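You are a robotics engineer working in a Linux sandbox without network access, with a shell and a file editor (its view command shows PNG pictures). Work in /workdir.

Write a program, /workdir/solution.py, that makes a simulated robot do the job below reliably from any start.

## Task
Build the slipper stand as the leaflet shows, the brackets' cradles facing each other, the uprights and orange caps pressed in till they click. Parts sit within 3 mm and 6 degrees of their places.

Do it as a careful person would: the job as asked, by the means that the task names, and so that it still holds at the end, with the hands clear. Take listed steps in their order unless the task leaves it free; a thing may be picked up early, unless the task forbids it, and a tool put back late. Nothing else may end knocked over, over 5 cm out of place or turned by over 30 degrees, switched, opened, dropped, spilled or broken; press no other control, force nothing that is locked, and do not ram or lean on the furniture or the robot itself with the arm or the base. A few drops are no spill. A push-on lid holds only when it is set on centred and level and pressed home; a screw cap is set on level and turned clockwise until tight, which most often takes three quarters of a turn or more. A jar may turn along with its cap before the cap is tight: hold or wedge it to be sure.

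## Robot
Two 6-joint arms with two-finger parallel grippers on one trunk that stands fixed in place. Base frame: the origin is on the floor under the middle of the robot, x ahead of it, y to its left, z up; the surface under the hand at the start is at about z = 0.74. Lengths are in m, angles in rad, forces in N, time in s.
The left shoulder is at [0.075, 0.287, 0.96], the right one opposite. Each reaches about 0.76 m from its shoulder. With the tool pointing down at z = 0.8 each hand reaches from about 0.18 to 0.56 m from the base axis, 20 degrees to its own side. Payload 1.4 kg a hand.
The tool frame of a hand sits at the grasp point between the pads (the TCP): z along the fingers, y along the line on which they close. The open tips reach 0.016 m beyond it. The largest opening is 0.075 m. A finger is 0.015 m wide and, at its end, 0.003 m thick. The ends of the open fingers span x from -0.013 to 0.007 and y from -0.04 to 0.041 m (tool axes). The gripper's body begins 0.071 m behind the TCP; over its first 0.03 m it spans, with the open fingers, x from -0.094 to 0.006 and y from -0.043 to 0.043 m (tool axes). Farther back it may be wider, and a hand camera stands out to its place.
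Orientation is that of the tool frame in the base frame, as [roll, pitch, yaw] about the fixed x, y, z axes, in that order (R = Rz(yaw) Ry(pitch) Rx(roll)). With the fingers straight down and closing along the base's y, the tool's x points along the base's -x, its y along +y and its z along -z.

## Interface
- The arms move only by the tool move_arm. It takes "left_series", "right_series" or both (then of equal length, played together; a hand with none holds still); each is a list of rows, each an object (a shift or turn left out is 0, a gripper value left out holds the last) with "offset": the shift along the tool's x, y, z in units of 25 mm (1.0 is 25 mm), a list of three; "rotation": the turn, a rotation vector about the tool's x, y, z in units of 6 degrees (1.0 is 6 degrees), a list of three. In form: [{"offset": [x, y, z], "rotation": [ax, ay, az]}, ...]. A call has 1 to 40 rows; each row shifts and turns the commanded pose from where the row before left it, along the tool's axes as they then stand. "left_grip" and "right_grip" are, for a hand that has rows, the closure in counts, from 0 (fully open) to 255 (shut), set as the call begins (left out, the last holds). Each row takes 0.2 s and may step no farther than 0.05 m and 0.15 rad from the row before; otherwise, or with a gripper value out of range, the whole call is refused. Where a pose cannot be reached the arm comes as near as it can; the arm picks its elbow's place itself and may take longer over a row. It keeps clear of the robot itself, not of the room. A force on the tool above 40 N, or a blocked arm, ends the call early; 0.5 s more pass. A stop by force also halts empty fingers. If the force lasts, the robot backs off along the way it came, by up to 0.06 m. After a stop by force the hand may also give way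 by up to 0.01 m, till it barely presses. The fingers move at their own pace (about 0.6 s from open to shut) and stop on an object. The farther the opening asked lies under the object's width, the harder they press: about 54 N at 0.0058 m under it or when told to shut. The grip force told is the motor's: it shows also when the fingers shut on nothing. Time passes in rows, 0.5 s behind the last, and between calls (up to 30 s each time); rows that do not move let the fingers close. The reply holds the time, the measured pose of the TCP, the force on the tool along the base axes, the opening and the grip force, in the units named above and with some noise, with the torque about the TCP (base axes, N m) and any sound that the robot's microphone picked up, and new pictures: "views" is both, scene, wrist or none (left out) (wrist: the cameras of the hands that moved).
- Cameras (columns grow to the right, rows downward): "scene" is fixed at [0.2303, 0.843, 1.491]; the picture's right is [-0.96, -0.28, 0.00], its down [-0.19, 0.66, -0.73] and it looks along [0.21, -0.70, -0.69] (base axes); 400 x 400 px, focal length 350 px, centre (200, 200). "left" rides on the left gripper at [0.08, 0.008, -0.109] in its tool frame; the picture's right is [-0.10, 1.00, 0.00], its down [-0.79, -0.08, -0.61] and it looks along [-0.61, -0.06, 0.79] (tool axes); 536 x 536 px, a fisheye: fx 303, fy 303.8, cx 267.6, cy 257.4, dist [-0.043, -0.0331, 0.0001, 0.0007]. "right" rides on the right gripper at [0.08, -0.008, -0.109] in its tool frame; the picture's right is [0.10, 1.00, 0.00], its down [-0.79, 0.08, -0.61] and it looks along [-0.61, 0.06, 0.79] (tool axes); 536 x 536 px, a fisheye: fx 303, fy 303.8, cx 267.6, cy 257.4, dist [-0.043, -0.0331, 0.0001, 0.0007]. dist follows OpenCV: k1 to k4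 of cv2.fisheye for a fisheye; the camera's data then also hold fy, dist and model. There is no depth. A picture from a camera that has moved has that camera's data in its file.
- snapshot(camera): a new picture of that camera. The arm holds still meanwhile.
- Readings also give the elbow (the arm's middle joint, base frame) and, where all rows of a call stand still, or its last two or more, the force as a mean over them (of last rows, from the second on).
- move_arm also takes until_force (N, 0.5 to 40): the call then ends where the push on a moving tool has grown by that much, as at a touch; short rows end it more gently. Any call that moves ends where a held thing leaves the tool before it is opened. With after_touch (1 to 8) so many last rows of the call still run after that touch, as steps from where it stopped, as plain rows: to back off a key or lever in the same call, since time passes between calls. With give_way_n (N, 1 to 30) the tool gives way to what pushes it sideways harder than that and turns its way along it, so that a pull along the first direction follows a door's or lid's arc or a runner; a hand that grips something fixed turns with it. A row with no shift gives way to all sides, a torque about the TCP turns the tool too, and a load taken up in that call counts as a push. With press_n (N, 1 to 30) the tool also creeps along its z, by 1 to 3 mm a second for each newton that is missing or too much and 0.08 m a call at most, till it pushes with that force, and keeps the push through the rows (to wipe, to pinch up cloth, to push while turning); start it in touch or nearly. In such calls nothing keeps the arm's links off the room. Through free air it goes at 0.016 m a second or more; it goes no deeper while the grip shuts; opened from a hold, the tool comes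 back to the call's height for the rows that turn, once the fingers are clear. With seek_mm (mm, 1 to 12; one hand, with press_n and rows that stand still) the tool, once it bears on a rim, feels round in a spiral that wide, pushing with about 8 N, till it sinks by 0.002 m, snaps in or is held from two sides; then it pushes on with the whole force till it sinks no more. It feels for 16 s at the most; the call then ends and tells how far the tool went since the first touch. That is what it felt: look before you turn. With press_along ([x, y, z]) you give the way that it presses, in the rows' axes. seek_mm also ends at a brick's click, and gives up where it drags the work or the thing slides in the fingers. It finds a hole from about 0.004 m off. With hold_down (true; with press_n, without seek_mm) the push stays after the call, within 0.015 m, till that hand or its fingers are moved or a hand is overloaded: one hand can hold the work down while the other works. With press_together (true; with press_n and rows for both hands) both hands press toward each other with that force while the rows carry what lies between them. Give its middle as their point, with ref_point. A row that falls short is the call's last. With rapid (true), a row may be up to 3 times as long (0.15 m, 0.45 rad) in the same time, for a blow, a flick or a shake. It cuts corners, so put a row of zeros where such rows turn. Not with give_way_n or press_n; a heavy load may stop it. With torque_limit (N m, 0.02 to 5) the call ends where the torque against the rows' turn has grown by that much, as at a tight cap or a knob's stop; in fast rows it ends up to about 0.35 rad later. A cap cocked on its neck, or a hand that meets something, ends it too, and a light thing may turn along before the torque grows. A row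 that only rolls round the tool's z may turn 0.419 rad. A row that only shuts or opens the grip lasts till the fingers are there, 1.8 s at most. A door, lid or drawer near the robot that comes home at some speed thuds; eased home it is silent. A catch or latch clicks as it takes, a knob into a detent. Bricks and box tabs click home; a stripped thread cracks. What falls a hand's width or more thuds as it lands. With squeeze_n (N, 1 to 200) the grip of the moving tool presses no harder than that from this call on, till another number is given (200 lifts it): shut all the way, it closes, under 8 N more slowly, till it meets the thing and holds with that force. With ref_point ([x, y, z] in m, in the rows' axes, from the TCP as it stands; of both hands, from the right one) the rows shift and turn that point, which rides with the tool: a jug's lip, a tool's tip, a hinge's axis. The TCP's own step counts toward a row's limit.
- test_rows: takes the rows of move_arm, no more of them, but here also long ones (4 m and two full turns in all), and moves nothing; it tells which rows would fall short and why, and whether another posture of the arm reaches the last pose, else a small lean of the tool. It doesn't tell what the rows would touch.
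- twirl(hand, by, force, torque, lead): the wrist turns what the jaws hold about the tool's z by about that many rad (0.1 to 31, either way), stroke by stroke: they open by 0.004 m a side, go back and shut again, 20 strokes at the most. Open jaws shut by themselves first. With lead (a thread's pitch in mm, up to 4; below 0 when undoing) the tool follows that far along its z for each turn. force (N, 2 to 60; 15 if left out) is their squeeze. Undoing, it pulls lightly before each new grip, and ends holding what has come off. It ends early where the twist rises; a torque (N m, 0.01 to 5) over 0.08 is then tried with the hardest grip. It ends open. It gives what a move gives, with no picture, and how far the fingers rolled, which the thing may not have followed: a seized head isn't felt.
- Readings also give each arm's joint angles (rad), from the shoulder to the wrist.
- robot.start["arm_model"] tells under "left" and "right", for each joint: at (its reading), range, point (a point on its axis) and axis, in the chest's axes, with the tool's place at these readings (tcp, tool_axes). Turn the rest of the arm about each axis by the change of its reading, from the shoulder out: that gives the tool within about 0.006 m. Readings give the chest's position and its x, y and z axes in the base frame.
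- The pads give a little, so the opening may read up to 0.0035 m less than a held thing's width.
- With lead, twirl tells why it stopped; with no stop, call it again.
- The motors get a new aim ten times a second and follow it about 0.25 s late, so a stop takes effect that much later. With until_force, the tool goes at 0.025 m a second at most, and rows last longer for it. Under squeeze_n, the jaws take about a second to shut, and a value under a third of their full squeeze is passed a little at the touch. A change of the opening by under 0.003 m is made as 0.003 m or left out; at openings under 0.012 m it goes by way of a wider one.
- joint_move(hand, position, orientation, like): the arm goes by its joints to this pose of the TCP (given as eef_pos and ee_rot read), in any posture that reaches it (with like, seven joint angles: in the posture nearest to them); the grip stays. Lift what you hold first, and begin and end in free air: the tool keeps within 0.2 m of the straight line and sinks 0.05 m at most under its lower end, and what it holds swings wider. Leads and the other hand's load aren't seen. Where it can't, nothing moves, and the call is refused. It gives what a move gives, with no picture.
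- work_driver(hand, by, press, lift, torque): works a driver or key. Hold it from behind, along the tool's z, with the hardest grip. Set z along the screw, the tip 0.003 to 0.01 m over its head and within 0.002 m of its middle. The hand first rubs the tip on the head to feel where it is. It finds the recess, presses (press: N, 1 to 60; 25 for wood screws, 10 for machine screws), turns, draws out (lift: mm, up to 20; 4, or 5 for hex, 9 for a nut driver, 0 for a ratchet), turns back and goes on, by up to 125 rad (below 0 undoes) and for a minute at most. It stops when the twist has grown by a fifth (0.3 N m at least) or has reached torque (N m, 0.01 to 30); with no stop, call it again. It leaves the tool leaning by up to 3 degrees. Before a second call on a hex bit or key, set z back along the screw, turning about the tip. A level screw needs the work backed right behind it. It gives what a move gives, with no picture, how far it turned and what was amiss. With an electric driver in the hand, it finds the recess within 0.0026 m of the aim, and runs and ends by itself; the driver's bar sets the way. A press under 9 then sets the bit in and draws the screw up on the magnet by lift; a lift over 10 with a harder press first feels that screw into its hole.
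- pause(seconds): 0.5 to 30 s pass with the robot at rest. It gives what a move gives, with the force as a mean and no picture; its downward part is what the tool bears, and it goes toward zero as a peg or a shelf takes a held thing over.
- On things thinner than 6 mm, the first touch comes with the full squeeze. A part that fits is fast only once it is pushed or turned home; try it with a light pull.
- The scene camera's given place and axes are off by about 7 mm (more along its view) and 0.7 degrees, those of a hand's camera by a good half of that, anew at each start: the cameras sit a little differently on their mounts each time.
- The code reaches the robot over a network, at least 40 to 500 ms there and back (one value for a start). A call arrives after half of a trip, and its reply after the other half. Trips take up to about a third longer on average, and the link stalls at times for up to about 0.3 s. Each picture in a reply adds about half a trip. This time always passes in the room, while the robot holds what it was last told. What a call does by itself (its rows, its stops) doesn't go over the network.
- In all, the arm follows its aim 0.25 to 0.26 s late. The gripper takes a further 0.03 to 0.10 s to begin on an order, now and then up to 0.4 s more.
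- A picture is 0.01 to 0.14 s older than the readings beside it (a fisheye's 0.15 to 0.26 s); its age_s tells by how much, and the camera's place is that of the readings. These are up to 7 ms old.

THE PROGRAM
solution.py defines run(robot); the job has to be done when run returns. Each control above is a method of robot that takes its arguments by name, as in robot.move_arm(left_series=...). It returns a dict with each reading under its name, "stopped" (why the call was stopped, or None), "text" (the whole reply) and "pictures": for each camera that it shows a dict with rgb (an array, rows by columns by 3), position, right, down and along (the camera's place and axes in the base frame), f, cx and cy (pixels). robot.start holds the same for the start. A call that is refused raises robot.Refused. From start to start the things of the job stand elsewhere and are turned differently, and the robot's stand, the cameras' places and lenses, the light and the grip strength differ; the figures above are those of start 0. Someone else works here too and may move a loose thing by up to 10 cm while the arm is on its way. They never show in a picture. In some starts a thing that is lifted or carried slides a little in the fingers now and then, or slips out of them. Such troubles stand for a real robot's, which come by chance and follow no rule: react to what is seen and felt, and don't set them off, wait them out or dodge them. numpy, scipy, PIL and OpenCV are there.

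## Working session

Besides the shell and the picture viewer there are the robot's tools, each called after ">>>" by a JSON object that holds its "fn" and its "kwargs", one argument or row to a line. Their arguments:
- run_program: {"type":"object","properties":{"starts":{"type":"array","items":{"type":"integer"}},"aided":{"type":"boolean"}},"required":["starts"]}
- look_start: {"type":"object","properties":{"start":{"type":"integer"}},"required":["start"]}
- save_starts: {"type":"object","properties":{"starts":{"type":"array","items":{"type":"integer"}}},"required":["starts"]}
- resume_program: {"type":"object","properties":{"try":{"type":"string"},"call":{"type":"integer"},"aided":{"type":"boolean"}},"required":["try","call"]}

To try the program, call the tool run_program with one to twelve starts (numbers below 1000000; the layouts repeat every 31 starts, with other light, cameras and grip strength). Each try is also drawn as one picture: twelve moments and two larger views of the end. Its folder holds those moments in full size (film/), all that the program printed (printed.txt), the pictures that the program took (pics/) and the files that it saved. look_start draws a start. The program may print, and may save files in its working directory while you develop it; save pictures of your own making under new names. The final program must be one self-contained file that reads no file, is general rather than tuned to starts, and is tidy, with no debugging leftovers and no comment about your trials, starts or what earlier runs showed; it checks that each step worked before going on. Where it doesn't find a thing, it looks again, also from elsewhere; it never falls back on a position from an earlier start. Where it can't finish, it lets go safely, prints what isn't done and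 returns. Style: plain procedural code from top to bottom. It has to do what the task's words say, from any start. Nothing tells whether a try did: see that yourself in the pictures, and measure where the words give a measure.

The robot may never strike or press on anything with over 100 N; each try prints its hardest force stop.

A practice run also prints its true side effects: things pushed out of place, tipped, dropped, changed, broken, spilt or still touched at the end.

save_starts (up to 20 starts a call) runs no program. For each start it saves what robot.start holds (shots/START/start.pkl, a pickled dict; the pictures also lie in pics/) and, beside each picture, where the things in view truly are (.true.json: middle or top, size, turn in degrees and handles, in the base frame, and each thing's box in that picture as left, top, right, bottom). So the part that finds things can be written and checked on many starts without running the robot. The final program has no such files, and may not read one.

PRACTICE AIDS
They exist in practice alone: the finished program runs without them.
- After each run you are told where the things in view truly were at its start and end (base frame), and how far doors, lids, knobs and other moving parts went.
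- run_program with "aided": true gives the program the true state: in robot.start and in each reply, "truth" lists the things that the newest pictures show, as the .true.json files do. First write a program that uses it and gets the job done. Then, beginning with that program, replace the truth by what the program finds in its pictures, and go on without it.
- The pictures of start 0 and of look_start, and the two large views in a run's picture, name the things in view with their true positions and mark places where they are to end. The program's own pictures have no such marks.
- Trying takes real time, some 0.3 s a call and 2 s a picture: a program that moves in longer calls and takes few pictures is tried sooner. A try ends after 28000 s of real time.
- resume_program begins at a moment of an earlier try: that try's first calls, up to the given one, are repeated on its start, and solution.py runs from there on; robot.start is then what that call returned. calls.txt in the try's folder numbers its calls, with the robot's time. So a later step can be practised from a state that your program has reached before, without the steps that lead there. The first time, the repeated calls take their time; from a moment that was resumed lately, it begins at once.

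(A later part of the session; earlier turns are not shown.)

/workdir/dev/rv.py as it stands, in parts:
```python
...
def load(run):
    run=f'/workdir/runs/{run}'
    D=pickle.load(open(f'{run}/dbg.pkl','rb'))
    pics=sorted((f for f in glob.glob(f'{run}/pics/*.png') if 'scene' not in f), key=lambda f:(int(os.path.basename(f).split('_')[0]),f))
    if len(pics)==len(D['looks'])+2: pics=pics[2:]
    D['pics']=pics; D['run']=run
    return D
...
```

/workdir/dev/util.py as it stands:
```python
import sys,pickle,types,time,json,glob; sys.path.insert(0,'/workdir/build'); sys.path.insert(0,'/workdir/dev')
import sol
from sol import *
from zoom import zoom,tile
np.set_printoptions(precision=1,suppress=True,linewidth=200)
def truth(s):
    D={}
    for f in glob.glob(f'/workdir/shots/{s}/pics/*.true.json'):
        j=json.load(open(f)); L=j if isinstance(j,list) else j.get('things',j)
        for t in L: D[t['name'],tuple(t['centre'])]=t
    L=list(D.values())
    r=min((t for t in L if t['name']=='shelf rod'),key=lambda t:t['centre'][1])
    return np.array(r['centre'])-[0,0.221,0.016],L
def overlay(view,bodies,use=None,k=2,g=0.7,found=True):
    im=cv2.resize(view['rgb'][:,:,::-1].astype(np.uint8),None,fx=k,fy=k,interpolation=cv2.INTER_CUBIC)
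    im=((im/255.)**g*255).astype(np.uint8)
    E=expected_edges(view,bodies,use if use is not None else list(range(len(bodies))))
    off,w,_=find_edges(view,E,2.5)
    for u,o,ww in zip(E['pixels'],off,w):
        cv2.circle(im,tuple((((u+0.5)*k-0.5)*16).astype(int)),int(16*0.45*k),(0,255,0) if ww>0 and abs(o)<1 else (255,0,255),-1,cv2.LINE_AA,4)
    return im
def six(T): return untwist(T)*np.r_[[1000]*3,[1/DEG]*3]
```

```bash
cd /workdir && cat dev/dbg.py dev/log.py dev/y1.py dev/mk.sh dev/smoke.py dev/lg.py dev/see.py dev/st.py dev/bench.py
```

```text
# ================================================================ DEV ONLY
import copy, pickle, time, functools, traceback
np.set_printoptions(precision=1, suppress=True, linewidth=220)
DBG = dict(n=0, t=0.0, looks=[], calls=[], checks={})
def six(T): return untwist(T) * np.r_[[1000] * 3, [1 / DEG] * 3]
def mm(v): return np.asarray(v) * np.r_[[1000] * 3, [1 / DEG] * 3][:len(v)]
LOG = []
def say(*a): LOG.append(' '.join(['[%d %.0fs]' % (DBG['n'], DBG['t'])] + [str(x) for x in a]))
def snapshot_state():
    robots = {h: a.pop('robot') for h, a in ARMS.items()}
    extra = {k: globals()[k] for k in ('SEATS', 'VIEWS', 'HOME') if k in globals() and k != 'VIEWS'}
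    s = pickle.dumps((ARMS, PARTS, extra))
    for h, r in robots.items(): ARMS[h]['robot'] = r
    return s
def restore_state(s, robot):
    a, p, extra = pickle.loads(s)
    ARMS.clear(); ARMS.update(a); PARTS[:] = p
    for k, v in extra.items():
        g = globals()[k]; g.clear(); (g.update if isinstance(g, dict) else g.extend)(v)
    for arm in ARMS.values(): arm['robot'] = robot
def checkpoint(name):
    DBG['checks'][name] = (DBG['n'], snapshot_state()); say('CHECKPOINT', name)
class Proxy:
    def __init__(s, r): s.r = r; s.start = r.start; s.Refused = r.Refused
    def __getattr__(s, name):
        def call(**k):
            rep = getattr(s.r, name)(**k); DBG['n'] += 1; DBG['t'] = rep.get('time_s', DBG['t'])
            DBG['calls'].append((DBG['n'], name, {a: b for a, b in rep.items() if a not in ('pictures',)},
                                 {h: (a['aim'].copy(), a['sense'].copy()) for h, a in ARMS.items()}))
            if 'truth' in rep: DBG['truth'] = rep['truth']
            tail = [l for l in rep['text'].split('\n') if l and not l.startswith(('left_', 'right_', 'time_s', 'chest', 'left joints', 'right joints', 'stops so far'))]
            if name != 'snapshot' and tail: say('TEXT', name, ' / '.join(tail)[:300])
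            return rep
        return call
def wrap(name):
    def deco(f):
        old = globals()[name]; globals()[name] = functools.partial(f, old); return f
    return deco
@wrap('locate')
def _locate(old, arm, view, watched=()):
    DBG['looks'].append((DBG['n'], arm['hand'], snapshot_state(), [p['number'] for p in watched]))
    ps = [PARTS[0]] + [p for p in PARTS[1:] if p['pose'] is not None and (p['arm'] is arm or any(p is w for w in watched))]
    was = [(p['pose'] if p['arm'] is None else p['hold']).copy() for p in ps]
    before = tool_of(arm); ok = old(arm, view, watched)
    def diff(a, b): return mm(np.r_[b[:3, 3] - a[:3, 3], untwist(b @ inv(a))[3:]])
    say('look', arm['hand'], ok, '%.2f' % view['share'], 'jump', -mm(miss_of(arm, before, np.zeros(3)))[:3], 'stand', diff(was[0], ps[0]['pose'])[[0, 1, 5]],
        *['| %s%d %d/%d %s' % (p['kind'], p['number'], p['seen'][1], p['seen'][0], diff(w, p['pose'] if p['arm'] is None else p['hold'])) for p, w in zip(ps[1:], was[1:])])
    return ok
def dump():
    pickle.dump(DBG, open('dbg.pkl', 'wb')); open('log.txt', 'w').write('\n'.join(LOG) + '\n')
def truth_of(name):
    b = DBG.get('board')
    return [(mm(np.array(t['centre']) - b), t['yaw'], t['tilt']) for t in DBG.get('truth', []) if name in t['name']]
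def true_offset(part):
    """estimated minus true centre, mm"""
    if 'board' not in DBG or part['pose'] is None: return ''
    kind = part['kind']; c = carry(place_of(part), [{'bracket': (0, -0.0006, 0.02025), 'cap': (0, 0, -0.00375), 'bottom': (0, 0, 0.023)}.get(kind, (0, 0, 0))])[0]
    L = [t for t in DBG.get('truth', []) if kind in t['name']]
    if not L: return '(unseen)'
    t = min(L, key=lambda t: norm(np.array(t['centre']) - DBG['board'] - c))
    return 'ERR%s@%s y%s t%s' % (mm(c + DBG['board'] - t['centre']), mm(np.array(t['centre']) - DBG['board']).round().astype(int), t['yaw'], t['tilt'])
def name(p): return '%s%d' % (p['kind'], p['number'])
@wrap('look')
def _look(old, arm, *watched):
    v = old(arm, *watched)
    ps = [p for p in PARTS if p['arm'] is arm or any(p is w for w in watched)]
    if ps and 'board' in DBG: say('   truth', *[name(p) + ' ' + true_offset(p) for p in ps], '| stand', true_offset(PARTS[0])[:19])
    return v
@wrap('settle')
def _settle(old, arm, goal, point, slack, *k):
    n = DBG['n']; m = mm(miss_of(arm, goal, point)); r = old(arm, goal, point, slack, *k)
    say('  settle', m, '->', mm(miss_of(arm, goal, point)), 'n', DBG['n'] - n, r); return r
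@wrap('lower')
def _lower(old, arm, goal, tip, slack, depth):
    DBG['trace'] = (goal, tip, []); r = old(arm, goal, tip, slack, depth)
    say('  lower', ' '.join(DBG.pop('trace')[2]), 'end', mm(miss_of(arm, goal, tip)), 'F', arm['force']); return r
@wrap('nudge')
def _nudge(old, arm, miss, point, slack):
    r = old(arm, miss, point, slack)
    if 'trace' in DBG: DBG['trace'][2].append('(%.1f %.1f %.1f)' % tuple(mm(miss_of(arm, *DBG['trace'][:2]))[:3]))
    return r
@wrap('push')
def _push(old, arm, force, point):
    T = tool_of(arm); old(arm, force, point); say('  push', force, 'moved', -mm(miss_of(arm, T, point)), 'F', arm['force'], 'w', arm['width'])
@wrap('travel')
def _travel(old, arm, goal, opening=None):
    t = DBG['t']; r = old(arm, goal, opening)
    say('  travel', arm['hand'], r, '%.0fs' % (DBG['t'] - t), 'miss', mm(miss_of(arm, goal, np.zeros(3)))[:3], 'q', (arm['q'] / DEG).round().astype(int), 'w', arm['width']); return r
@wrap('best_move')
def _best_move(old, parts, goal):
    t = time.process_time(); m = old(parts, goal)
    say('PLAN', name(m['part']), m['arm']['hand'], 'cost %.1f' % m['cost'], 'grasp', six(m['grasp']).round().astype(int), 'to', six(seat_pose(m['seat'])).round().astype(int), 'final' * m['seat']['final'], 'cpu %.0f' % (time.process_time() - t))
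    return m
@wrap('make_move')
def _make_move(old, move):
    checkpoint('move%d' % len(DBG['checks'])); old(move); say('MOVED', name(move['part']), 'clicked' * move['part']['clicked'], 'fresh' * move['part']['fresh']); dump()
    if DBG['t'] > 2600: raise Exception('too long')
for _f in ('pick', 'put', 'press', 'search', 'press_home'):
    def _g(old, *a, _f=_f, **k):
        r = old(*a, **k); say(_f.upper(), r, *(['w', a[0]['width']] if _f == 'pick' else [])); return r
    wrap(_f)(_g)
@wrap('lose')
def _lose(old, part):
    old(part); say('LOST', name(part))
@wrap('pick_out')
def _pick_out(old, views):
    lost = [p for p in PARTS if p['pose'] is None]; t = time.process_time(); old(views)
    say('PICK_OUT', len(views), 'cpu %.0f' % (time.process_time() - t), *['%s %s;' % (name(p), None if p['pose'] is None else six_(p['pose'])) for p in lost])
@wrap('inspect')
def _inspect(old, part):
    old(part); say('INSPECT', name(part), str(DEBUG[-1][:3]).replace('np.float64', ''), true_offset(part))
def begin(robot):
    robot = Proxy(robot)
    if 'STATE' in globals(): restore_state(STATE, robot); return robot
    if 'truth' in robot.start:
        DBG['truth'] = robot.start['truth']
        rod = min((t for t in DBG['truth'] if 'rod' in t['name']), key=lambda t: t['centre'][1])
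        DBG['board'] = np.array(rod['centre']) - (0, 0.221, 0.016)
    get_bearings(robot)
    return robot
@wrap('refit')
def _refit(old, part, view):
    T = place_of(part); s = part['seen']; old(part, view); N = place_of(part)
    say('  refit', name(part), '%d/%d' % s[::-1], '-> %d/%d' % part['seen'][::-1], mm(np.r_[N[:3, 3] - T[:3, 3], untwist(N @ inv(T))[3:]]))
def run(robot):
    try:
        begin(robot)
        for kind in ('tube', 'bracket', 'rod', 'cap'):
            checkpoint(kind)
            if not fit_all(kind): print('FAILED at', kind); break
        for arm in ARMS.values(): park(arm)
    except Exception: say(traceback.format_exc()); print(traceback.format_exc()[-300:])
    dump()
#!/bin/bash
# usage: mk.sh [extra dev files] -> solution.py and build/sol.py
cd /workdir
cat src/*.py > build/sol.py
cat build/sol.py "$@" > solution.py
python -m py_compile solution.py && wc -l solution.py
# smoke.py START : runs solution.py's control flow on a kinematic fake robot (vision stubbed by truth)
import sys,os,pickle,time; sys.path.insert(0,'/workdir'); sys.path.insert(0,'/workdir/dev')
import numpy as np, solution as S, world
from solution import *
s=int(sys.argv[1]); os.chdir('/tmp')
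S.dump=lambda:open('/tmp/log.txt','w').write('\n'.join(S.LOG))
start=pickle.load(open(f'/workdir/shots/{s}/start.pkl','rb'))
board=pose(world.world(s)); true=[p['pose'] for p in world.PARTS]
rng=np.random.default_rng(s)
class Fake:
    class Refused(Exception): pass
    def __init__(f): f.start=start; f.T={h:read_pose(start,h) for h in ('left','right')}; f.w={'left':.075,'right':.075}; f.t=0; f.snap=False
    def reply(f):
        r=dict(stopped=None,text='heard: snap' if f.snap else '',time_s=f.t); f.snap=False
        for h,T in f.T.items():
            r.update({h+'_eef_pos':T[:3,3],h+'_ee_rot':Rotation.from_matrix(T[:3,:3]).as_euler('xyz'),h+'_grip_width':f.w[h],h+'_ft_force':[0,0,0]})
        return r
    def move_arm(f,**k):
        for h in f.T:
            for row in k.get(h+'_series',[]):
                assert np.isfinite(row['offset']).all() and norm(row['offset'])<=2 and norm(row['rotation'])*6*DEG<=.15
                f.T[h]=f.T[h]@pose(np.array(row['offset'])*.025,np.array(row['rotation'])*6*DEG); f.t+=.2
            if h+'_grip' in k:
                w=.075*(1-k[h+'_grip']/255); fr=sys._getframe()
                while fr and fr.f_code.co_name!='pick': fr=fr.f_back
                if w==0 and fr: w=fr.f_locals['width']-.001
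                elif w==0 and ARMS[h]['held']: w=f.w[h]
                f.w[h]=w
        f.t+=.7; return f.reply()
    def joint_move(f,**k): return f.reply()
    def snapshot(f,camera):
        p=dict(start['pictures'][camera])
        if camera!='scene':
            C=f.T[camera]@ARMS[camera]['mount']; p.update(position=C[:3,3],right=C[:3,0],down=C[:3,1],along=C[:3,2])
        return dict(pictures={camera:p},text='')
fake=Fake()
S.FRICTION*=0.01
def locate(arm,view,watched=()):
    view['share']=1
    for p in PARTS: p['seen']=(50,50)
    return True
def pick_out(views):
    for p,T in zip(PARTS,true):
        if p['pose'] is None: p['pose']=T
def push(arm,force,point):
    if force>rng.uniform(8,45) and force>9: fake.snap=True
    S.send(arm,[arm['aim']])
S.locate=locate; S.pick_out=pick_out; S.push=push; S.measure_mount=lambda a,v:None; S.find_board=lambda v,i:(board,1)
cur={}
old=S.inspect
def inspect(p): cur['T']=p['pose']; old(p)
def identify(p,line,views): S.DEBUG.append([]); return 99,cur['T']
S.inspect=inspect; S.identify=identify
t=time.time(); S.run(fake)
print(s,'robot %.0fs'%fake.t,'cpu %.0f'%(time.time()-t),'done',sum(p['done'] for p in PARTS)-1, 'plans',sum('PLAN' in l for l in S.LOG))
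# lg.py RUN [from [to]] [grep regex]: condensed log
import sys,glob,re
run=glob.glob(f'/workdir/runs/{sys.argv[1]}')[0]
a=int(sys.argv[2]) if len(sys.argv)>2 else 0; b=int(sys.argv[3]) if len(sys.argv)>3 else 9999
pat=sys.argv[4] if len(sys.argv)>4 else '.'
out=[]
for l in open(run+'/log.txt'):
    m=re.match(r'\[(\d+) (\d+)s\] (.*)',l)
    if not m: out.append(l.rstrip()); continue
    n=int(m[1]); t=m[3]
    if not a<=n<=b or not re.search(pat,t) or 'CHECKPOINT' in t: continue
    t=re.sub(r'\s+',' ',t).replace('[ ','[').replace(' ]',']').replace('-0. ','0 ').replace('-0.]','0]').replace('. ',' ').replace('.]',']').strip()
    t=t.replace('[0 0 0 0 0 0]','').replace(' True','').replace('look right','R').replace('look left','L')
    if t.startswith('truth'): t=re.sub(r'@\[.*?\]','',t); out[-1:]=[(out[-1] if out else '')+' '+t[6:].replace('| stand ERR','S')]; continue
    if t.startswith('push') and out and ' push' in out[-1]: out[-1]+=' | '+re.sub(r'moved \[(\S+ \S+ \S+).*',r'\1',t[5:]); continue
    if t.startswith('push'): t=re.sub(r'moved \[(\S+ \S+ \S+).*',r'\1',t)
    out.append(f'{n} {t}'[:260])
print('\n'.join(out))
# see.py RUN n n n ... [-k scale] : overlay of looks -> v/a.png
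import sys; sys.path.insert(0,'/workdir/dev')
from rv import *
if os.path.exists('/workdir/v/a.png'): os.remove('/workdir/v/a.png')
D=load(sys.argv[1]); ims=[]
args=sys.argv[2:]; zoomed='z' in args; raw='raw' in args
for n in [int(a) for a in args if a.isdigit()]:
    arm,v=at(D,n); print(n,arm['hand'],'%.2f'%v['share'],[(p['kind'],p['number'],p['seen']) for p in PARTS if p['arm'] is arm])
    B=known_bodies(); k=3 if zoomed else 1
    im=plain(v,k) if raw else overlay(v,B+hand_bodies(arm),list(range(len(B))),k)
    if zoomed:
        p=arm['held']; c=carry(place_of(p),[TIPS[p['kind']]])[0] if p else tool_of(arm)[:3,3]
        im=crop(v,im,c,80,k)
    ims.append(im)
while len(ims)>3 and len(ims)%3: ims.append(0*ims[0])
cv2.imwrite('/workdir/v/a.png',np.vstack([np.hstack(ims[i:i+3]) for i in range(0,len(ims),3)]))
# st.py RUN checkpoint|look:N  -> dev/_state.py ; prints call number
import sys,pickle,glob,base64,zlib
run=glob.glob(f'/workdir/runs/{sys.argv[1]}')[0]
D=pickle.load(open(run+'/dbg.pkl','rb')); key=sys.argv[2]
if key.startswith('look:'):
    n,_,s=[l for l in D['looks'] if l[0]==int(key[5:])][0]
else: n,s=D['checks'][key]
open('/workdir/dev/_state.py','w').write('\nimport base64,zlib\nSTATE=zlib.decompress(base64.b64decode(%r))\nDBG["n"]=%d\nDBG["board"]=np.array(%r)\n'%(base64.b64encode(zlib.compress(s)),n,list(map(float,D.get('board',[0,0,0])))))
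print(run.split('/')[-1],'call',n)
# bench.py RUN... : replays every k-th look with the present locate
import sys,re; sys.path.insert(0,'/workdir/dev')
from rv import *
step=int(sys.argv[1])
for run in sys.argv[2:]:
    D=load(run); old={}
    for l in open(D['run']+'/log.txt'):
        m=re.match(r'\[(\d+) \S+ look \S+ \S+ (\S+)',l)
        if m: old[int(m[1])]=float(m[2])
    rows=[]; t=time.time()
    for k,(n,hand,s,w) in list(enumerate(D['looks']))[::step]:
        arm,v=at(D,(None,k),False)
        for p in PARTS:
            if 'firm' not in p: p['firm']=p['done'] or p['kind'] in('tube','rod') and p['pose'] is not None and p['arm'] is None and p['hold'] is None
        locate(arm,v,[PARTS[i-1] for i in w])
        rows.append('%d:%.0f>%.0f'%(n,100*old[n],100*v['share'])+''.join('(%d/%d)'%p['seen'][::-1] for p in PARTS if p['arm'] is arm or p['number'] in w))
    print(run,'%.1fs/look'%((time.time()-t)/len(rows)),' '.join(rows))
```

```bash
cd /workdir && cat dev/play3.py dev/fuse.py dev/rv.py dev/slides.py; ls runs; python - <<'E'
import pickle,glob
D=pickle.load(open(glob.glob('runs/012_start30')[0]+'/dbg.pkl','rb'))
c=[c for c in D['calls'] if 'truth' in c[2]][100]
print(c[2]['truth'][:3]); print({k:v for k,v in c[2].items() if k!='truth'})
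E
```

```text
import sys,re; sys.path.insert(0,'/workdir/dev')
from rv import *
from scipy.optimize import least_squares
np.set_printoptions(precision=2)
pairs=[]; H={}
for f in sorted(glob.glob('/workdir/dev/play_*.pkl')):
    P=pickle.load(open(f,'rb')); run=f[18:-4]; D=load(run); restore(D['looks'][0][2]); C=D['calls']
    for h in ARMS:
        H[run,h]=[(c[0],joints(ARMS[h],read_pose(c[2],h)),x[3][h][0]) for c,x in zip(C,C[1:]) if c[1]!='snapshot']
    for a,b in zip(P,P[1:]):
        if a and b and a['h']==b['h'] and norm(a['q']-b['q'])<0.35 and a['q'][2]>0.7:
            arm=b['arm']; Ta=true_frames(arm,b['q'],a['e'])[6]@arm['mount']@twist(a['e'][12:18]); Tb=camera_of(arm,b['q'],b['e'])
            p=tool_of(arm)[:3,3]+0.05*tool_of(arm)[:3,2]; M=Tb@inv(Ta)
            y=np.r_[carry(M,[p])[0]-p,untwist(M)[3:]*0.15]; J=jacobian(arm,b['q'],p)*np.r_[1,1,1,.15,.15,.15][:,None]
            pairs.append(((run,b['h']),y,J,a['n'],b['n']))
def states(key,b,mix,t0):
    p=np.zeros(6); out={}; last=None; ns=[];ps=[]
    for n,q,aim in H[key]:
        s=np.tanh((aim-q)/t0)
        if last is not None: p=np.where(np.abs(q-last).max()>0.15,np.sign(aim-q)*b,np.clip(p+q-last,-b,b))
        last=q; ns.append(n); ps.append((1-mix)*p+mix*b*s)
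    return np.array(ns),np.array(ps)
def resid(x,mix,t0=0.005):
    S={k:states(k,np.abs(x[:6])/1000,mix,t0) for k in H}; R=[]
    for key,y,J,na,nb in pairs:
        ns,ps=S[key]; R.append(y+J@(ps[np.searchsorted(ns,nb)-1]-ps[np.searchsorted(ns,na)-1]))
    return np.concatenate(R)*1000
for mix in (0,0.5,1):
    s=least_squares(resid,[3,2,1,1.5,2,1.2],loss='cauchy',args=(mix,),diff_step=0.03); r=s.fun.reshape(-1,6)
    print(mix,s.x,'cost %.1f'%s.cost,1.48*np.median(np.abs(r),axis=0),np.percentile(norm(r[:,:2],axis=1),[50,75,90]))
r=resid(np.zeros(6),0).reshape(-1,6); print(np.percentile(norm(r[:,:2],axis=1),[50,75,90]))
import sys,re; sys.path.insert(0,'/workdir/dev')
from rv import *
np.set_printoptions(precision=2)
for run in ('012_start30','012_start11','012_start1','012_start27'):
    D=load(run); restore(D['looks'][0][2]); C=[c for c in D['calls'] if c[1]!='snapshot']
    for hand in ARMS:
        cr=[];dq=[];lag=[];prev=[]
        for k,(n,h,s,w) in enumerate(D['looks']):
            if h!=hand: continue
            c0,c=[c for c in C if c[0]<n][-2:]; r=c[2]; j=json.load(open(D['pics'][k][:-4]+'.json')); j['rgb']=np.zeros((2,2,3))
            T=new_view(j)['camera']@inv(ARMS[h]['mount']); M=read_pose(r,h)
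            cr.append((M,T)); a=pickle.loads(s)[0][h]; lag.append(a['aim']-joints(a,M)); prev.append(joints(a,M)-joints(a,read_pose(c0[2],h)))
        if len(cr)<20: continue
        d=np.array([untwist(inv(M)@T) for M,T in cr]); m=np.median(d,0)
        dq=np.array([joints(a,T@inv(twist(m)))-joints(a,M) for M,T in cr]); lag=np.array(lag); prev=np.array(prev)
        print(run,hand,len(cr),'tool-frame median',m*1000,'mad',1480*np.median(np.abs(d-m),0))
        print('    joint: mean(dq*sign lag)',(dq*np.sign(lag)).mean(0)*1000,'mad',1480*np.median(np.abs(dq),0),' age',j.get('age_s'))
print(j['position'],j['right'])
# review looks of a run
import sys; sys.path.insert(0,'/workdir/dev')
from util import *
from PIL import Image
import os
def load(run):
    run=f'/workdir/runs/{run}'
    D=pickle.load(open(f'{run}/dbg.pkl','rb'))
    pics=sorted((f for f in glob.glob(f'{run}/pics/*.png') if 'scene' not in f), key=lambda f:(int(os.path.basename(f).split('_')[0]),f))
    if len(pics)==len(D['looks'])+2: pics=pics[2:]
    D['pics']=pics; D['run']=run
    return D
def picture(f):
    j=json.load(open(f[:-4]+'.json')); j['rgb']=np.array(Image.open(f).convert('RGB')); return j
def restore(s):
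    a,p,extra=pickle.loads(s); ARMS.clear(); ARMS.update(a); PARTS[:]=p
    for k,v in extra.items():
        g=getattr(sol,k); g.clear(); (g.update if isinstance(g,dict) else g.extend)(v)
def upgrade():
    for p in PARTS:
        if 'firm' not in p: p['firm']=p['done'] or p['kind'] in('tube','rod') and p['pose'] is not None and p['arm'] is None and p['hold'] is None
def at(D,n,do=True,hand=None):
    """n: call number, or (None,k) for the k-th look"""
    k=n[1] if isinstance(n,tuple) else [i for i,l in enumerate(D['looks']) if l[0]==n and hand in (None,l[1])][0]
    _,hand,s,w=D['looks'][k]; restore(s); upgrade(); f=D['pics'][k]; assert hand in f,(f,hand)
    v=new_view(picture(f)); arm=ARMS[hand]
    if do: v['sure']=locate(arm,v,[PARTS[i-1] for i in w])
    else: v['camera']=camera_of(arm,arm['q'])
    return arm,v
def crop(v,im,p,r,k):
    u=project(v,carry(inv(v['camera']),[p]))[0]; u=np.clip(u,r,536-r).astype(int)
    return im[(u[1]-r)*k:(u[1]+r)*k,(u[0]-r)*k:(u[0]+r)*k]
def plain(v,k,g=0.7):
    im=cv2.resize(v['rgb'][:,:,::-1].astype(np.uint8),None,fx=k,fy=k,interpolation=cv2.INTER_CUBIC)
    return ((im/255.)**g*255).astype(np.uint8)
def wire(v,im,shape,T,k,col=(0,255,0)):
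    eye=carry(inv(T),[v['camera'][:3,3]])[0]
    for s in shape:
        front=s['planes'][:,:3]@eye+s['planes'][:,3]>0
        for a,b,f,g in s['edges']:
            if (front[f] or front[g]) and (front[f]!=front[g] or s['planes'][f,:3]@s['planes'][g,:3]<0.5):
                P=carry(T,np.linspace(s['corners'][a],s['corners'][b],max(2,int(norm(s['corners'][a]-s['corners'][b])/0.0015))))
                way=unit(P-v['camera'][:3,3]); d=cast([(shape,T)],v['camera'][:3,3],way)[0]
                P=P[d>norm(P-v['camera'][:3,3],axis=1)-0.0005]
                for u in project(v,carry(inv(v['camera']),P)): cv2.circle(im,tuple((((u+0.5)*k-0.5)*16).astype(int)),14,col,-1,cv2.LINE_AA,4)
    return im
# true centre of held parts in the tool frame, per hold episode (tool pose as the program had it at the next look-free call)
import sys,re; sys.path.insert(0,'/workdir/dev')
from rv import *
for run in sys.argv[1:]:
    D=load(run); calls={c[0]:c for c in D['calls']}; board=D['board']; ep=None; out=[]
    print('==',run)
    looks=D['looks']
    for k,(n,hand,s,w) in enumerate(looks):
        restore(s); arm=ARMS[hand]; p=arm['held']
        if p is None:
            if out: print(ep,' '.join(out)); out=[]
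            continue
        # errors after this look = those stored at the next look of the same hand
        nxt=[l for l in looks[k+1:] if l[1]==hand][:1]
        if not nxt: continue
        e=pickle.loads(nxt[0][2])[0][hand]['errors']
        T=true_frames(arm,arm['q'],e)[6]
        kind=p['kind']; cc={'bracket':(0,-0.0006,0.02025),'cap':(0,0,-0.00375)}.get(kind,(0,0,0))
        if not out: h0=p['hold'].copy(); ep='%d %s%d'%(n,kind,p['number'])
        c=carry(T@h0,[cc])[0]
        L=[t for t in calls[n][2].get('truth',[]) if kind in t['name']]
        if not L: out.append('?'); continue
        t=min(L,key=lambda t:norm(np.array(t['centre'])-board-c))
        d=(np.array(t['centre'])-board-c)*1000
        tilt=np.degrees(np.arccos(np.clip((T@h0)[2,2],-1,1)))
        out.append('(%.0f %.0f %.0f t%.0f/%s)'%(*d,tilt,t['tilt']))
002_start1
004_start1
005_start11
006_start24
007_start1
008_start1
009_start0
009_start11
009_start12
009_start14
009_start15
009_start2
009_start22
009_start24
009_start26
009_start30
009_start8
009_start9
010_start1
010_start14
010_start27
010_start30
010_start8
011_start1
011_start11
011_start14
011_start27
011_start30
011_start8
012_start1
012_start11
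012_start14
012_start27
012_start30
012_start8
[{'name': 'side bracket', 'centre': [0.505, -0.255, 0.772], 'size': [0.025, 0.214, 0.04], 'yaw': -90.0, 'tilt': 0, 'foot_top_z': [0.752, 0.792]}, {'name': 'side bracket', 'centre': [0.581, -0.313, 0.77], 'size': [0.025, 0.214, 0.04], 'yaw': 85.0, 'tilt': 1, 'foot_top_z': [0.748, 0.792]}, {'name': 'shelf rod', 'centre': [0.47, 0.181, 0.768], 'size': [0.306, 0.012, 0.012], 'yaw': 0.0, 'tilt': 10, 'foot_top_z': [0.761, 0.775]}]
{'stopped': None, 'text': "time_s: 213.2\nleft_eef_pos: [0.2825, 0.4065, 1.0671]\nleft_ee_rot: [-3.129, 0.484, -2.677]\nleft_ft_force: [0.5, -0.4, 0.2]\nleft_ft_torque: [0.04, -0.04, -0.01]\nleft_grip_width: 0.0303\nleft_grasp_force: 0.1\nleft_joint angles: [-0.454, -0.316, 0.0, 1.765, 1.21, 1.564, 0.009]\nleft_elbow: [0.0039, 0.2729, 1.211]\nright_eef_pos: [0.4009, 0.1178, 0.8884]\nright_ee_rot: [-3.14, 0.536, -2.248]\nright_ft_force: [0.2, -0.4, 14.6]\nright_ft_torque: [-0.03, 0.02, -0.02]\nright_grip_width: 0.0122\nright_grasp_force: 51.0\nright_joint angles: [0.887, 0.771, 0.0, 1.166, 0.668, 1.569, -0.007]\nright_elbow: [0.189, -0.1418, 1.1489]\nright joints allow a turn about the tool's z of: [2.094, -2.094]\nchest position: [-0.0003, -0.0001, 0.96]\nchest axes: [[1.0, 0.0, 0.0002], [0.0, 1.0, 0.0001], [-0.0002, -0.0001, 1.0]]", 'time_s': 213.2, 'left_eef_pos': [0.2825, 0.4065, 1.0671], 'left_ee_rot': [-3.129, 0.484, -2.677], 'left_ft_force': [0.5, -0.4, 0.2], 'left_ft_torque': [0.04, -0.04, -0.01], 'left_grip_width': 0.0303, 'left_grasp_force': 0.1, 'left_joint angles': [-0.454, -0.316, 0.0, 1.765, 1.21, 1.564, 0.009], 'left_elbow': [0.0039, 0.2729, 1.211], 'right_eef_pos': [0.4009, 0.1178, 0.8884], 'right_ee_rot': [-3.14, 0.536, -2.248], 'right_ft_force': [0.2, -0.4, 14.6], 'right_ft_torque': [-0.03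, 0.02, -0.02], 'right_grip_width': 0.0122, 'right_grasp_force': 51.0, 'right_joint angles': [0.887, 0.771, 0.0, 1.166, 0.668, 1.569, -0.007], 'right_elbow': [0.189, -0.1418, 1.1489], "right joints allow a turn about the tool's z of": [2.094, -2.094], 'chest position': [-0.0003, -0.0001, 0.96], 'chest axes': [[1.0, 0.0, 0.0002], [0.0, 1.0, 0.0001], [-0.0002, -0.0001, 1.0]]}
```

```bash
cd /workdir && cat dev/nud2.py; python dev/lg.py 012_start30 0 330 'settle|lower' | cut -c1-200 | head -60
```

```text
import pickle,numpy as np,cv2,sys,glob
A=pickle.load(open('/workdir/dev/nud.pkl','rb'))
lags={}
for run in set(r['run'] for r in A):
    D=pickle.load(open(f'/workdir/runs/{run}/dbg.pkl','rb'))
    lags[run]=[(n,{h:a['lag'] for h,a in pickle.loads(s)[0].items()}) for n,_,s,_ in D['looks']]
pts={(j,c):[] for j in range(6) for c in range(3)}
for p,r in zip(A,A[1:]):
    if r['what'] not in('settle',) or r['name']!='move_arm' or p['h']!=r['h'] or p['run']!=r['run']: continue
    if np.abs(r['F']).max()>30: continue
    L=[l for n,l in lags[r['run']] if n<=r['n']][-1][r['h']]
    for j in range(6):
        da=r['aim1'][j]-r['aim0'][j]; dq=r['q1'][j]-r['q0'][j]; lag=r['aim0'][j]-r['q0'][j]; s=np.sign(da)
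        if da==0: pts[j,2].append(((lag-L[:,j].mean())/(L[1,j]-L[0,j])*0.02,dq)); continue
        l=L[int(s>0),j]
        if s*lag>0.75*s*l: pts[j,0].append((s*da,s*dq))
        else: pts[j,1].append((s*(r['aim1'][j]-r['q0'][j]-0.85*l),s*dq))
rows=[]
for c in range(3):
  ims=[]
  for j in range(6):
    im=np.full((280,270,3),255,np.uint8); s=10; x0=30 if c<2 else 135
    cv2.line(im,(x0,0),(x0,280),(200,200,200)); cv2.line(im,(0,220),(270,220),(200,200,200)); cv2.line(im,(x0,220),(x0+220,0),(200,200,255))
    for t in range(0,25,5): cv2.putText(im,str(t),(int(x0+t*s)-4,275),0,0.35,(0,0,0)); cv2.putText(im,str(t),(2,int(220-t*s)),0,0.35,(0,0,0))
    for x,y in np.array(pts[j,c])*1000: cv2.circle(im,(int(x0+x*s),int(220-y*s)),1,(120,0,0),-1)
    cv2.putText(im,'j%d %s'%(j,['cont','rev','idle'][c]),(40,15),0,0.5,(0,0,0)); ims.append(im)
    P=np.array(pts[j,c])*1000
    if c<2: print(j,c,len(P),' '.join('%d-%d: %.1f+-%.1f'%(a,b,np.median((P[:,1]-P[:,0])[m]),np.std(np.clip((P[:,1]-P[:,0])[m],-10,10))) for a,b in((0,2),(2,4),(4,8),(8,20)) for m in [(P[:,0]>=a)&(P[:,0]<b)] if m.sum()>5))
    else: print(j,c,len(P),'idle sd %.1f'%np.std(np.clip(P[:,1],-8,8)))
  rows.append(np.hstack(ims))
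cv2.imwrite('/workdir/v/a.png',np.vstack(rows))
24 settle [0.5 0.7 -2.1 0 0.1 0.2] -> [-0.1 0.8 -0.7 0 0.1 0.2] n 1
26 settle [2.4 0.4 -6.1 0 0.1 0.2] -> [0.6 0.6 0.5 -0.2 -0.3 0] n 2
38 settle [-4.6 4.7 -15.9 0.4 0.8 0.2] -> [6.1 4 5 1.5 -1.3 -0.3] n 6 False
45 settle [11.3 8 0.1 2.3 -1.4 0.2] -> [3.5 2.5 -1.9 0.4 -0.9 0.6] n 6 False
50 lower (0.4 1.9 -16.8) (0.4 1.9 -11.8) (0.7 2.8 -2.7) (0.1 2.2 -1.6) (-0.3 1.8 -1.4) end [-0.3 1.8 -1.4 0.7 -0.9 0] F [1.2 2.2 9]
69 settle [-0.5 -1.1 -3.8 0.1 0.2 -0.2] -> [0.6 -0.3 -0.5 0.1 0 -0.1] n 1
70 settle [2.1 -0.6 -6.3 0.1 0 -0.1] -> [0.7 0.2 0.4 0.1 0 0] n 1
80 settle [-3.8 1.7 -12 0.2 -0.5 0] -> [-0.7 -0.8 1.7 1 -0.7 -1.3] n 5
85 settle [-2.2 -0.8 -1.7 0.6 -0.4 -1.4] -> [-0.2 0.4 1 0.7 -0.3 -1.3] n 4
95 lower (0.4 0.6 -19.3) (-0.3 -0.8 -18.0) (-0.2 -0.9 -15.2) (0.0 -0.5 -12.0) (0.1 -1.0 -8.2) (0.5 0.1 -4.2) (0.1 -0.7 -3.2) (0.3 -0.6 0.4) (0.2 -0.8 0.7) (0.2 -0.9 0.9) end [0.2 -0.9 0.9 0.5 -0.5 -0.
113 settle [1.4 0.2 -2.2 0 0.2 0] -> [0.4 -0.2 0.7 0 0.2 0] n 1
114 settle [1.9 -0.5 -5.1 0 0.2 0] -> [0.7 -0.7 -0.1 -0.1 0 -0.1] n 1
125 settle [0.6 2 -12.8 0.4 -0.1 0.4] -> [1.8 -0.2 0.7 0.3 -1.3 0.8] n 6
132 settle [2.6 0.3 -2.3 0.4 -1.4 0.9] -> [-0.6 -0.1 -2.9 0.4 -0.8 1.5] n 6
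144 lower (-0.2 -0.5 -25.7) (2.0 0.2 -20.9) (-0.7 -0.6 -18.4) (-0.6 -0.2 -16.6) (-0.6 0.2 -13.7) (-0.9 0.0 -11.2) (-1.1 -0.0 -9.0) (-1.5 -0.2 -6.3) (-1.9 -0.3 -1.4) (-1.2 -0.2 0.4) (-1.4 -0.1 0.7) (-2
161 settle [2.8 -0.6 1.4 -0.2 -0.5 0.1] -> [1.2 0.1 -1.3 0 0 0] n 1
164 settle [2.7 -0.2 -7.1 0 0 0] -> [0.1 0.9 -0.3 0 0.1 0.2] n 3
175 settle [-4.4 0.3 -16.6 0 0.9 0] -> [-1 -0.8 0.7 0.2 -0.6 0.3] n 6
180 settle [-3.3 0.1 -3.9 0.4 0.6 0.3] -> [0.5 -0.1 0.3 0 -0.5 0.6] n 4
184 lower (2.4 0.0 -18.6) (0.6 -0.1 -16.5) (0.5 -0.2 -16.3) (0.4 -0.3 -16.1) end [0.4 -0.3 -16.1 0.1 -0.8 0.6] F [-2.3 -0.4 11.6]
191 settle [-1.5 -1.5 -0.5 0.2 -0.1 0.5] -> [-0.4 -0.5 -1 0.2 -0.3 0.6] n 1
196 settle [-0.7 -0.9 -5.8 0.3 -0.2 0.5] -> [-0.4 0.2 -0.5 0.2 -0.5 0.6] n 4
203 lower (0.3 0.9 -22.1) (0.1 0.7 -20.0) (-0.5 0.7 -17.0) (-1.2 -0.7 -11.5) (-1.6 -0.6 -7.3) (-0.6 -1.9 -2.4) (-0.5 -2.7 2.5) end [-0.5 -2.7 2.5 0 -0.8 -0.1] F [-1.2 0.3 4.3]
236 settle [-1.8 0.5 -3.6 -0.1 0.5 0] -> [0.1 -0.3 -0.6 -0.1 0 -0.2] n 1
240 settle [-0.8 1 -6.4 -0.1 0 -0.2] -> [-2.1 -0.2 -2.2 -0.4 -0.3 -0.5] n 4 False
249 settle [6.1 0.4 -18.4 -0.5 0.3 -0.4] -> [-0.8 0.9 1.9 0.3 -0.1 -1] n 4
256 settle [-1.1 1.4 -3.4 0.3 -0.2 -0.9] -> [-0.6 -0.7 -2.4 0 0 -1.3] n 6
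264 lower (-0.7 -0.6 -23.9) (0.3 -0.4 -18.3) (0.2 0.7 -13.5) (0.4 0.5 -8.4) (0.5 0.9 -3.6) (0.3 0.7 -1.2) (-0.2 0.7 -0.9) (-3.3 -0.7 -1.0) end [-3.3 -0.7 -1 -0.1 -0.3 -1.6] F [-1.6 -1.1 7.3]
280 settle [-2.3 1.8 -18.4 -0.1 0.1 0.1] -> [0.2 0.8 -1.4 0.7 -2.4 0] n 1
287 settle [-0.2 0.6 -8.7 0.6 -2.3 0] -> [-0.5 0.3 -0.6 1.5 -3.1 0.1] n 6
290 lower (-0.3 -0.4 -6.7) (-0.9 1.5 -6.1) (-2.0 -0.6 -5.8) end [-2 -0.6 -5.8 1.2 -2.9 0.2] F [3.1 1.6 12]
307 settle [1.1 0.2 -1.7 0.1 -0.3 0.2] -> [1.1 0.2 -1.7 0.1 -0.3 0.2] n 0
311 settle [1.5 0.1 -7.7 0.1 -0.3 0.2] -> [-3 0.3 1.3 0.2 0.6 0.2] n 4 False
322 settle [-0.3 -3.6 -12.6 0 0.1 -0.4] -> [0.4 -0.3 0.9 1.3 -1.3 0.1] n 6
329 settle [-0.3 1.8 -4.1 1.4 -1.3 0.3] -> [0.7 0.5 -0.2 0.5 -0.5 -0.1] n 6
  File "solution.py", line 1650, in run
    if not fit_all(kind): print('FAILED at', kind); break
           ~~~~~~~^^^^^^
  File "solution.py", line 1488, in fit_all
    make_move(move)
    ~~~~~~~~~^^^^^^
  File "solution.py", line 1617, in _make_move
    if DBG['t'] > 2600: raise Exception('too long')
                        ^^^^^^^^^^^^^^^^^^^^^^^^^^^
Exception: too long
```

```bash
cd /workdir && python dev/nud2.py
```

```text
0 0 375 0-2: -0.4+-1.4 2-4: -0.5+-1.7 4-8: 0.4+-2.7 8-20: -0.5+-4.4
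1 0 974 0-2: -0.2+-3.2 2-4: -1.7+-3.6 4-8: -2.4+-4.3 8-20: -0.8+-5.8
2 0 767 0-2: 0.1+-3.9 2-4: -0.6+-4.5 4-8: -0.2+-5.3 8-20: -1.0+-7.0
3 0 1071 0-2: 0.8+-4.0 2-4: 0.6+-4.6 4-8: -0.6+-5.1 8-20: -1.2+-5.8
4 0 666 0-2: 0.0+-2.1 2-4: -0.7+-2.8 4-8: -1.4+-3.5 8-20: -3.3+-5.3
5 0 551 0-2: -0.5+-2.1 2-4: -1.1+-3.0 4-8: -1.7+-3.5 8-20: -2.0+-4.2
0 1 661 0-2: 3.2+-1.8 2-4: 2.0+-1.6 4-8: 0.6+-2.3 8-20: 1.6+-3.9
1 1 512 0-2: 0.9+-2.6 2-4: -0.1+-3.4 4-8: -2.6+-5.0 8-20: -3.9+-6.0
2 1 585 0-2: 1.8+-4.5 2-4: -0.4+-5.1 4-8: 1.2+-6.1 8-20: -0.2+-7.3
3 1 608 0-2: 0.0+-4.7 2-4: -1.0+-3.6 4-8: -3.5+-5.4 8-20: -5.2+-6.4
4 1 381 0-2: 1.8+-2.2 2-4: 0.4+-2.2 4-8: -2.1+-3.0 8-20: -4.0+-4.9
5 1 366 0-2: 0.5+-1.8 2-4: -0.7+-2.0 4-8: -2.3+-2.9 8-20: -2.5+-4.7
0 2 1038 idle sd 1.1
1 2 588 idle sd 2.8
2 2 722 idle sd 3.5
3 2 395 idle sd 4.2
4 2 1027 idle sd 1.6
5 2 1157 idle sd 1.4
```

```bash
cd /workdir && cat dev/nud.py | head -30; cat dev/nud3.py
```

```text
# collects (aim, q before, q after) for all move calls -> dev/nud.pkl
import sys,re; sys.path.insert(0,'/workdir/dev')
from rv import *
rows=[]
for run in sys.argv[1:]:
    D=load(run); restore(D['looks'][0][2]); C=D['calls']
    logs={}
    for l in open(D['run']+'/log.txt'):
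        m=re.match(r'\[(\d+) \S+ +(settle|lower|push|travel|look|PICK)',l)
        if m: logs.setdefault(int(m[1]),m[2])
    last={}
    for i,(n,name,rep,st) in enumerate(C[:-1]):
        nxt=min((k for k in logs if k>=n),default=None)
        for h,arm in ARMS.items():
            if h+'_eef_pos' not in rep: continue
            q=(np.array(rep[h+'_joint angles'])[JOINTS]-(0,0,0,0,np.pi/2,0))*((-1,1,1,1,-1,-1) if h=='left' else 1); aim0=st[h][0]; aim1=C[i+1][3][h][0]
            if h in last and (np.abs(aim1-aim0).max()>0 or name=='snapshot'):
                rows.append(dict(run=run,n=n,h=h,name=name,what=logs.get(nxt),q0=last[h][0],q1=q,aim0=aim0,aim1=aim1,dt=rep['time_s']-last[h][1],F=rep[h+'_ft_force'],w=rep[h+'_grip_width']))
            last[h]=(q,rep['time_s'])
pickle.dump(rows,open('/workdir/dev/nud.pkl','wb')); print(len(rows))
import sys,re; sys.path.insert(0,'/workdir/dev')
from rv import *
D=load(sys.argv[1]); restore(D['looks'][0][2]); C=[c for c in D['calls'] if c[1]!='snapshot']; h=sys.argv[2]
arm=ARMS[h]; arm['errors']*=0; arm['board']=np.eye(4)
I=lambda v:' '.join('%4d'%x for x in np.round(np.asarray(v)*1000))
for c in C:
    if not int(sys.argv[3])<=c[0]<=int(sys.argv[4]): continue
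    r=c[2]; a=(np.array(r[h+'_joint angles'])[JOINTS]-(0,0,0,0,np.pi/2,0))*((-1,1,1,1,-1,-1) if h=='left' else 1)
    nx=[x for x in D['calls'] if x[0]==c[0]+1][0]; aim=nx[3][h][0]
    J=jacobian(arm,a,frames(arm,a)[6][:3,3]); tau=J.T@np.r_[r[h+'_ft_force'],r[h+'_ft_torque']]
    print(c[0],'t%.1f'%r['time_s'],'q',I(a),'| lag',I(aim-a),'| ft lag',I(-tau/STIFFNESS),'| tip',I(frames(arm,a)[6][:3,3]))
```

```bash
cd /workdir && cat > dev/nud4.py <<'E'
import pickle,numpy as np
np.set_printoptions(precision=1,suppress=True,linewidth=200)
A=pickle.load(open('/workdir/dev/nud.pkl','rb'))
print(len(A),set(r['run'] for r in A))
mad=lambda x:1.48*np.median(np.abs(x-np.median(x)))
for j in range(6):
    rows=[]
    for p,r in zip(A,A[1:]):
        if r['what'] not in('settle',) or r['name']!='move_arm' or p['h']!=r['h'] or p['run']!=r['run'] or r['q0'][2]<0.85: continue
        da=r['aim1'][j]-r['aim0'][j]; dq=r['q1'][j]-r['q0'][j]; lag=r['aim0'][j]-r['q0'][j]
        rows.append((da,dq,lag,r['aim1'][j]-r['q1'][j],p['q1'][j]-p['q0'][j],hash(r['run']+r['h'])%1000))
    R=np.array(rows); R[:,:5]*=1000
    s=np.sign(R[:,0]); idle=s==0
    print('j',j,'idle n',idle.sum(),'dq mad %.1f sd %.1f'%(mad(R[idle,1]),R[idle,1].std()), ' dq*sign(lag) %.2f'%(R[idle,1]*np.sign(R[idle,2])).mean())
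    # lag after motion relative to the per-run, per-direction median
    moved=(s*R[:,1]>1.5); med={}
    for key in set(zip(R[:,5],s)):
        m=moved&(R[:,5]==key[0])&(s==key[1])
        med[key]=np.median(R[m,3]) if m.sum()>4 else np.nan
    L=np.array([med[k] for k in zip(R[:,5],s)])
    print('    lags by run:',sorted(round(v) for v in med.values() if np.isfinite(v)))
    want=s*(R[:,0]+R[:,2]-L)
    for rev in (0,1):
        m0=~idle&np.isfinite(L)&((s*R[:,2]<0.5*s*L)==rev)
        print('    rev' if rev else '    cont',' '.join('%d..%d(n%d): %.1f+-%.1f'%(a,b,m.sum(),np.median((s*R[:,1]-np.maximum(want,0))[m]),mad((s*R[:,1]-np.maximum(want,0))[m])) for a,b in((-10,-3),(-3,0),(0,2),(2,4),(4,8),(8,20),(20,99)) for m in [m0&(want>=a)&(want<b)] if m.sum()>5))
E
python dev/nud4.py
```

```text
4751 {'012_start1', '012_start14', '012_start11', '012_start27', '010_start30', '010_start8', '012_start8', '010_start27', '012_start30'}
j 0 idle n 791 dq mad 0.0 sd 1.1  dq*sign(lag) 0.29
    lags by run: [-9, -7, -7, -6, -6, -5, -5, -4, -4, -3, -3, -3, -2, 1, 3, 4, 4, 5, 6, 6, 6, 7, 8, 9]
    cont -3..0(n10): 0.0+-0.0 0..2(n29): -0.8+-1.5 2..4(n95): -1.9+-1.5 4..8(n124): -3.5+-2.0 8..20(n71): -3.4+-3.9 20..99(n21): -29.5+-30.3
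    rev -10..-3(n9): 0.0+-3.0 -3..0(n26): 3.0+-1.5 0..2(n53): 3.0+-1.7 2..4(n120): 1.5+-1.4 4..8(n184): -0.2+-1.2 8..20(n28): -2.1+-2.8
j 1 idle n 475 dq mad 0.0 sd 2.3  dq*sign(lag) 0.87
    lags by run: [-40, -37, -34, -32, -31, -30, -30, -29, -28, -28, -26, -13, 18, 18, 20, 20, 22, 22, 22, 23, 23, 23, 26, 26, 27, 27, 27, 32, 32]
    cont -10..-3(n31): 0.0+-0.0 -3..0(n49): 0.0+-0.0 0..2(n55): 0.1+-1.6 2..4(n71): -1.4+-2.2 4..8(n143): -2.2+-3.4 8..20(n272): -3.7+-6.3 20..99(n146): -4.8+-11.0
    rev -10..-3(n66): 2.0+-1.5 -3..0(n60): 2.0+-1.5 0..2(n24): 1.2+-1.1 2..4(n31): 0.2+-1.8 4..8(n45): -1.8+-2.1 8..20(n52): -2.6+-5.5 20..99(n19): -3.4+-12.9
j 2 idle n 534 dq mad 0.0 sd 3.6  dq*sign(lag) 1.31
    lags by run: [-52, -24, -24, -23, -22, -21, -19, -19, -17, 8, 9, 9, 10, 10, 15, 15, 15, 15, 16, 17, 17, 18, 19, 21, 21]
    cont -10..-3(n13): 2.0+-3.0 -3..0(n44): 1.5+-2.2 0..2(n44): 0.3+-2.0 2..4(n65): -0.9+-3.0 4..8(n136): -2.0+-4.2 8..20(n253): -6.4+-7.5 20..99(n121): -13.4+-11.4
    rev -10..-3(n51): 1.0+-3.0 -3..0(n50): 2.0+-3.0 0..2(n20): 4.4+-6.0 2..4(n44): -0.4+-3.0 4..8(n57): -2.3+-5.6 8..20(n65): -3.1+-10.6 20..99(n14): 0.1+-10.0
j 3 idle n 310 dq mad 3.0 sd 4.7  dq*sign(lag) 2.63
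    lags by run: [-31, -30, -29, -29, -28, -27, -27, -25, -25, -24, -23, -23, -21, -21, -21, -18, -18, -17, 17, 18, 21, 22, 22, 26, 27, 100]
    cont -10..-3(n43): 2.0+-3.0 -3..0(n48): 2.0+-3.0 0..2(n52): 1.9+-4.1 2..4(n99): 0.0+-3.6 4..8(n179): -0.4+-4.8 8..20(n299): -3.3+-5.7 20..99(n162): -4.2+-9.6
    rev -10..-3(n54): 0.0+-3.0 -3..0(n45): 1.0+-1.5 0..2(n45): 0.7+-1.5 2..4(n31): -1.3+-3.2 4..8(n40): -0.7+-6.3 8..20(n80): -3.4+-7.1 20..99(n18): -5.1+-8.0
j 4 idle n 816 dq mad 0.0 sd 1.6  dq*sign(lag) 0.60
    lags by run: [-57, -23, -20, -18, -18, -18, -17, -17, -17, -17, -14, -14, -12, 10, 12, 13, 14, 16, 18, 18, 20, 21, 22]
    cont -10..-3(n15): 0.0+-0.0 -3..0(n50): 1.5+-2.2 0..2(n59): 0.4+-1.7 2..4(n96): -0.5+-2.2 4..8(n99): -2.0+-3.0 8..20(n103): -4.0+-4.6 20..99(n43): -19.9+-11.7
    rev -10..-3(n31): 2.0+-3.0 -3..0(n39): 2.0+-1.5 0..2(n41): 2.3+-1.7 2..4(n36): 0.0+-1.8 4..8(n39): -1.7+-1.9 8..20(n20): -1.5+-3.0 20..99(n7): -5.5+-3.6
j 5 idle n 909 dq mad 0.0 sd 1.3  dq*sign(lag) 0.48
    lags by run: [-16, -16, -15, -13, -13, -13, -13, -12, -12, -10, 8, 11, 11, 12, 14, 14, 14, 14, 15, 15, 15]
    cont -3..0(n32): 0.0+-0.0 0..2(n75): -0.1+-1.7 2..4(n92): -1.6+-2.0 4..8(n131): -2.4+-3.4 8..20(n81): -5.6+-4.6 20..99(n26): -39.6+-20.6
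    rev -10..-3(n10): 1.0+-1.5 -3..0(n40): 2.0+-0.7 0..2(n46): 0.9+-1.1 2..4(n46): -0.0+-1.6 4..8(n38): -2.6+-1.7 8..20(n12): -2.7+-3.4
```

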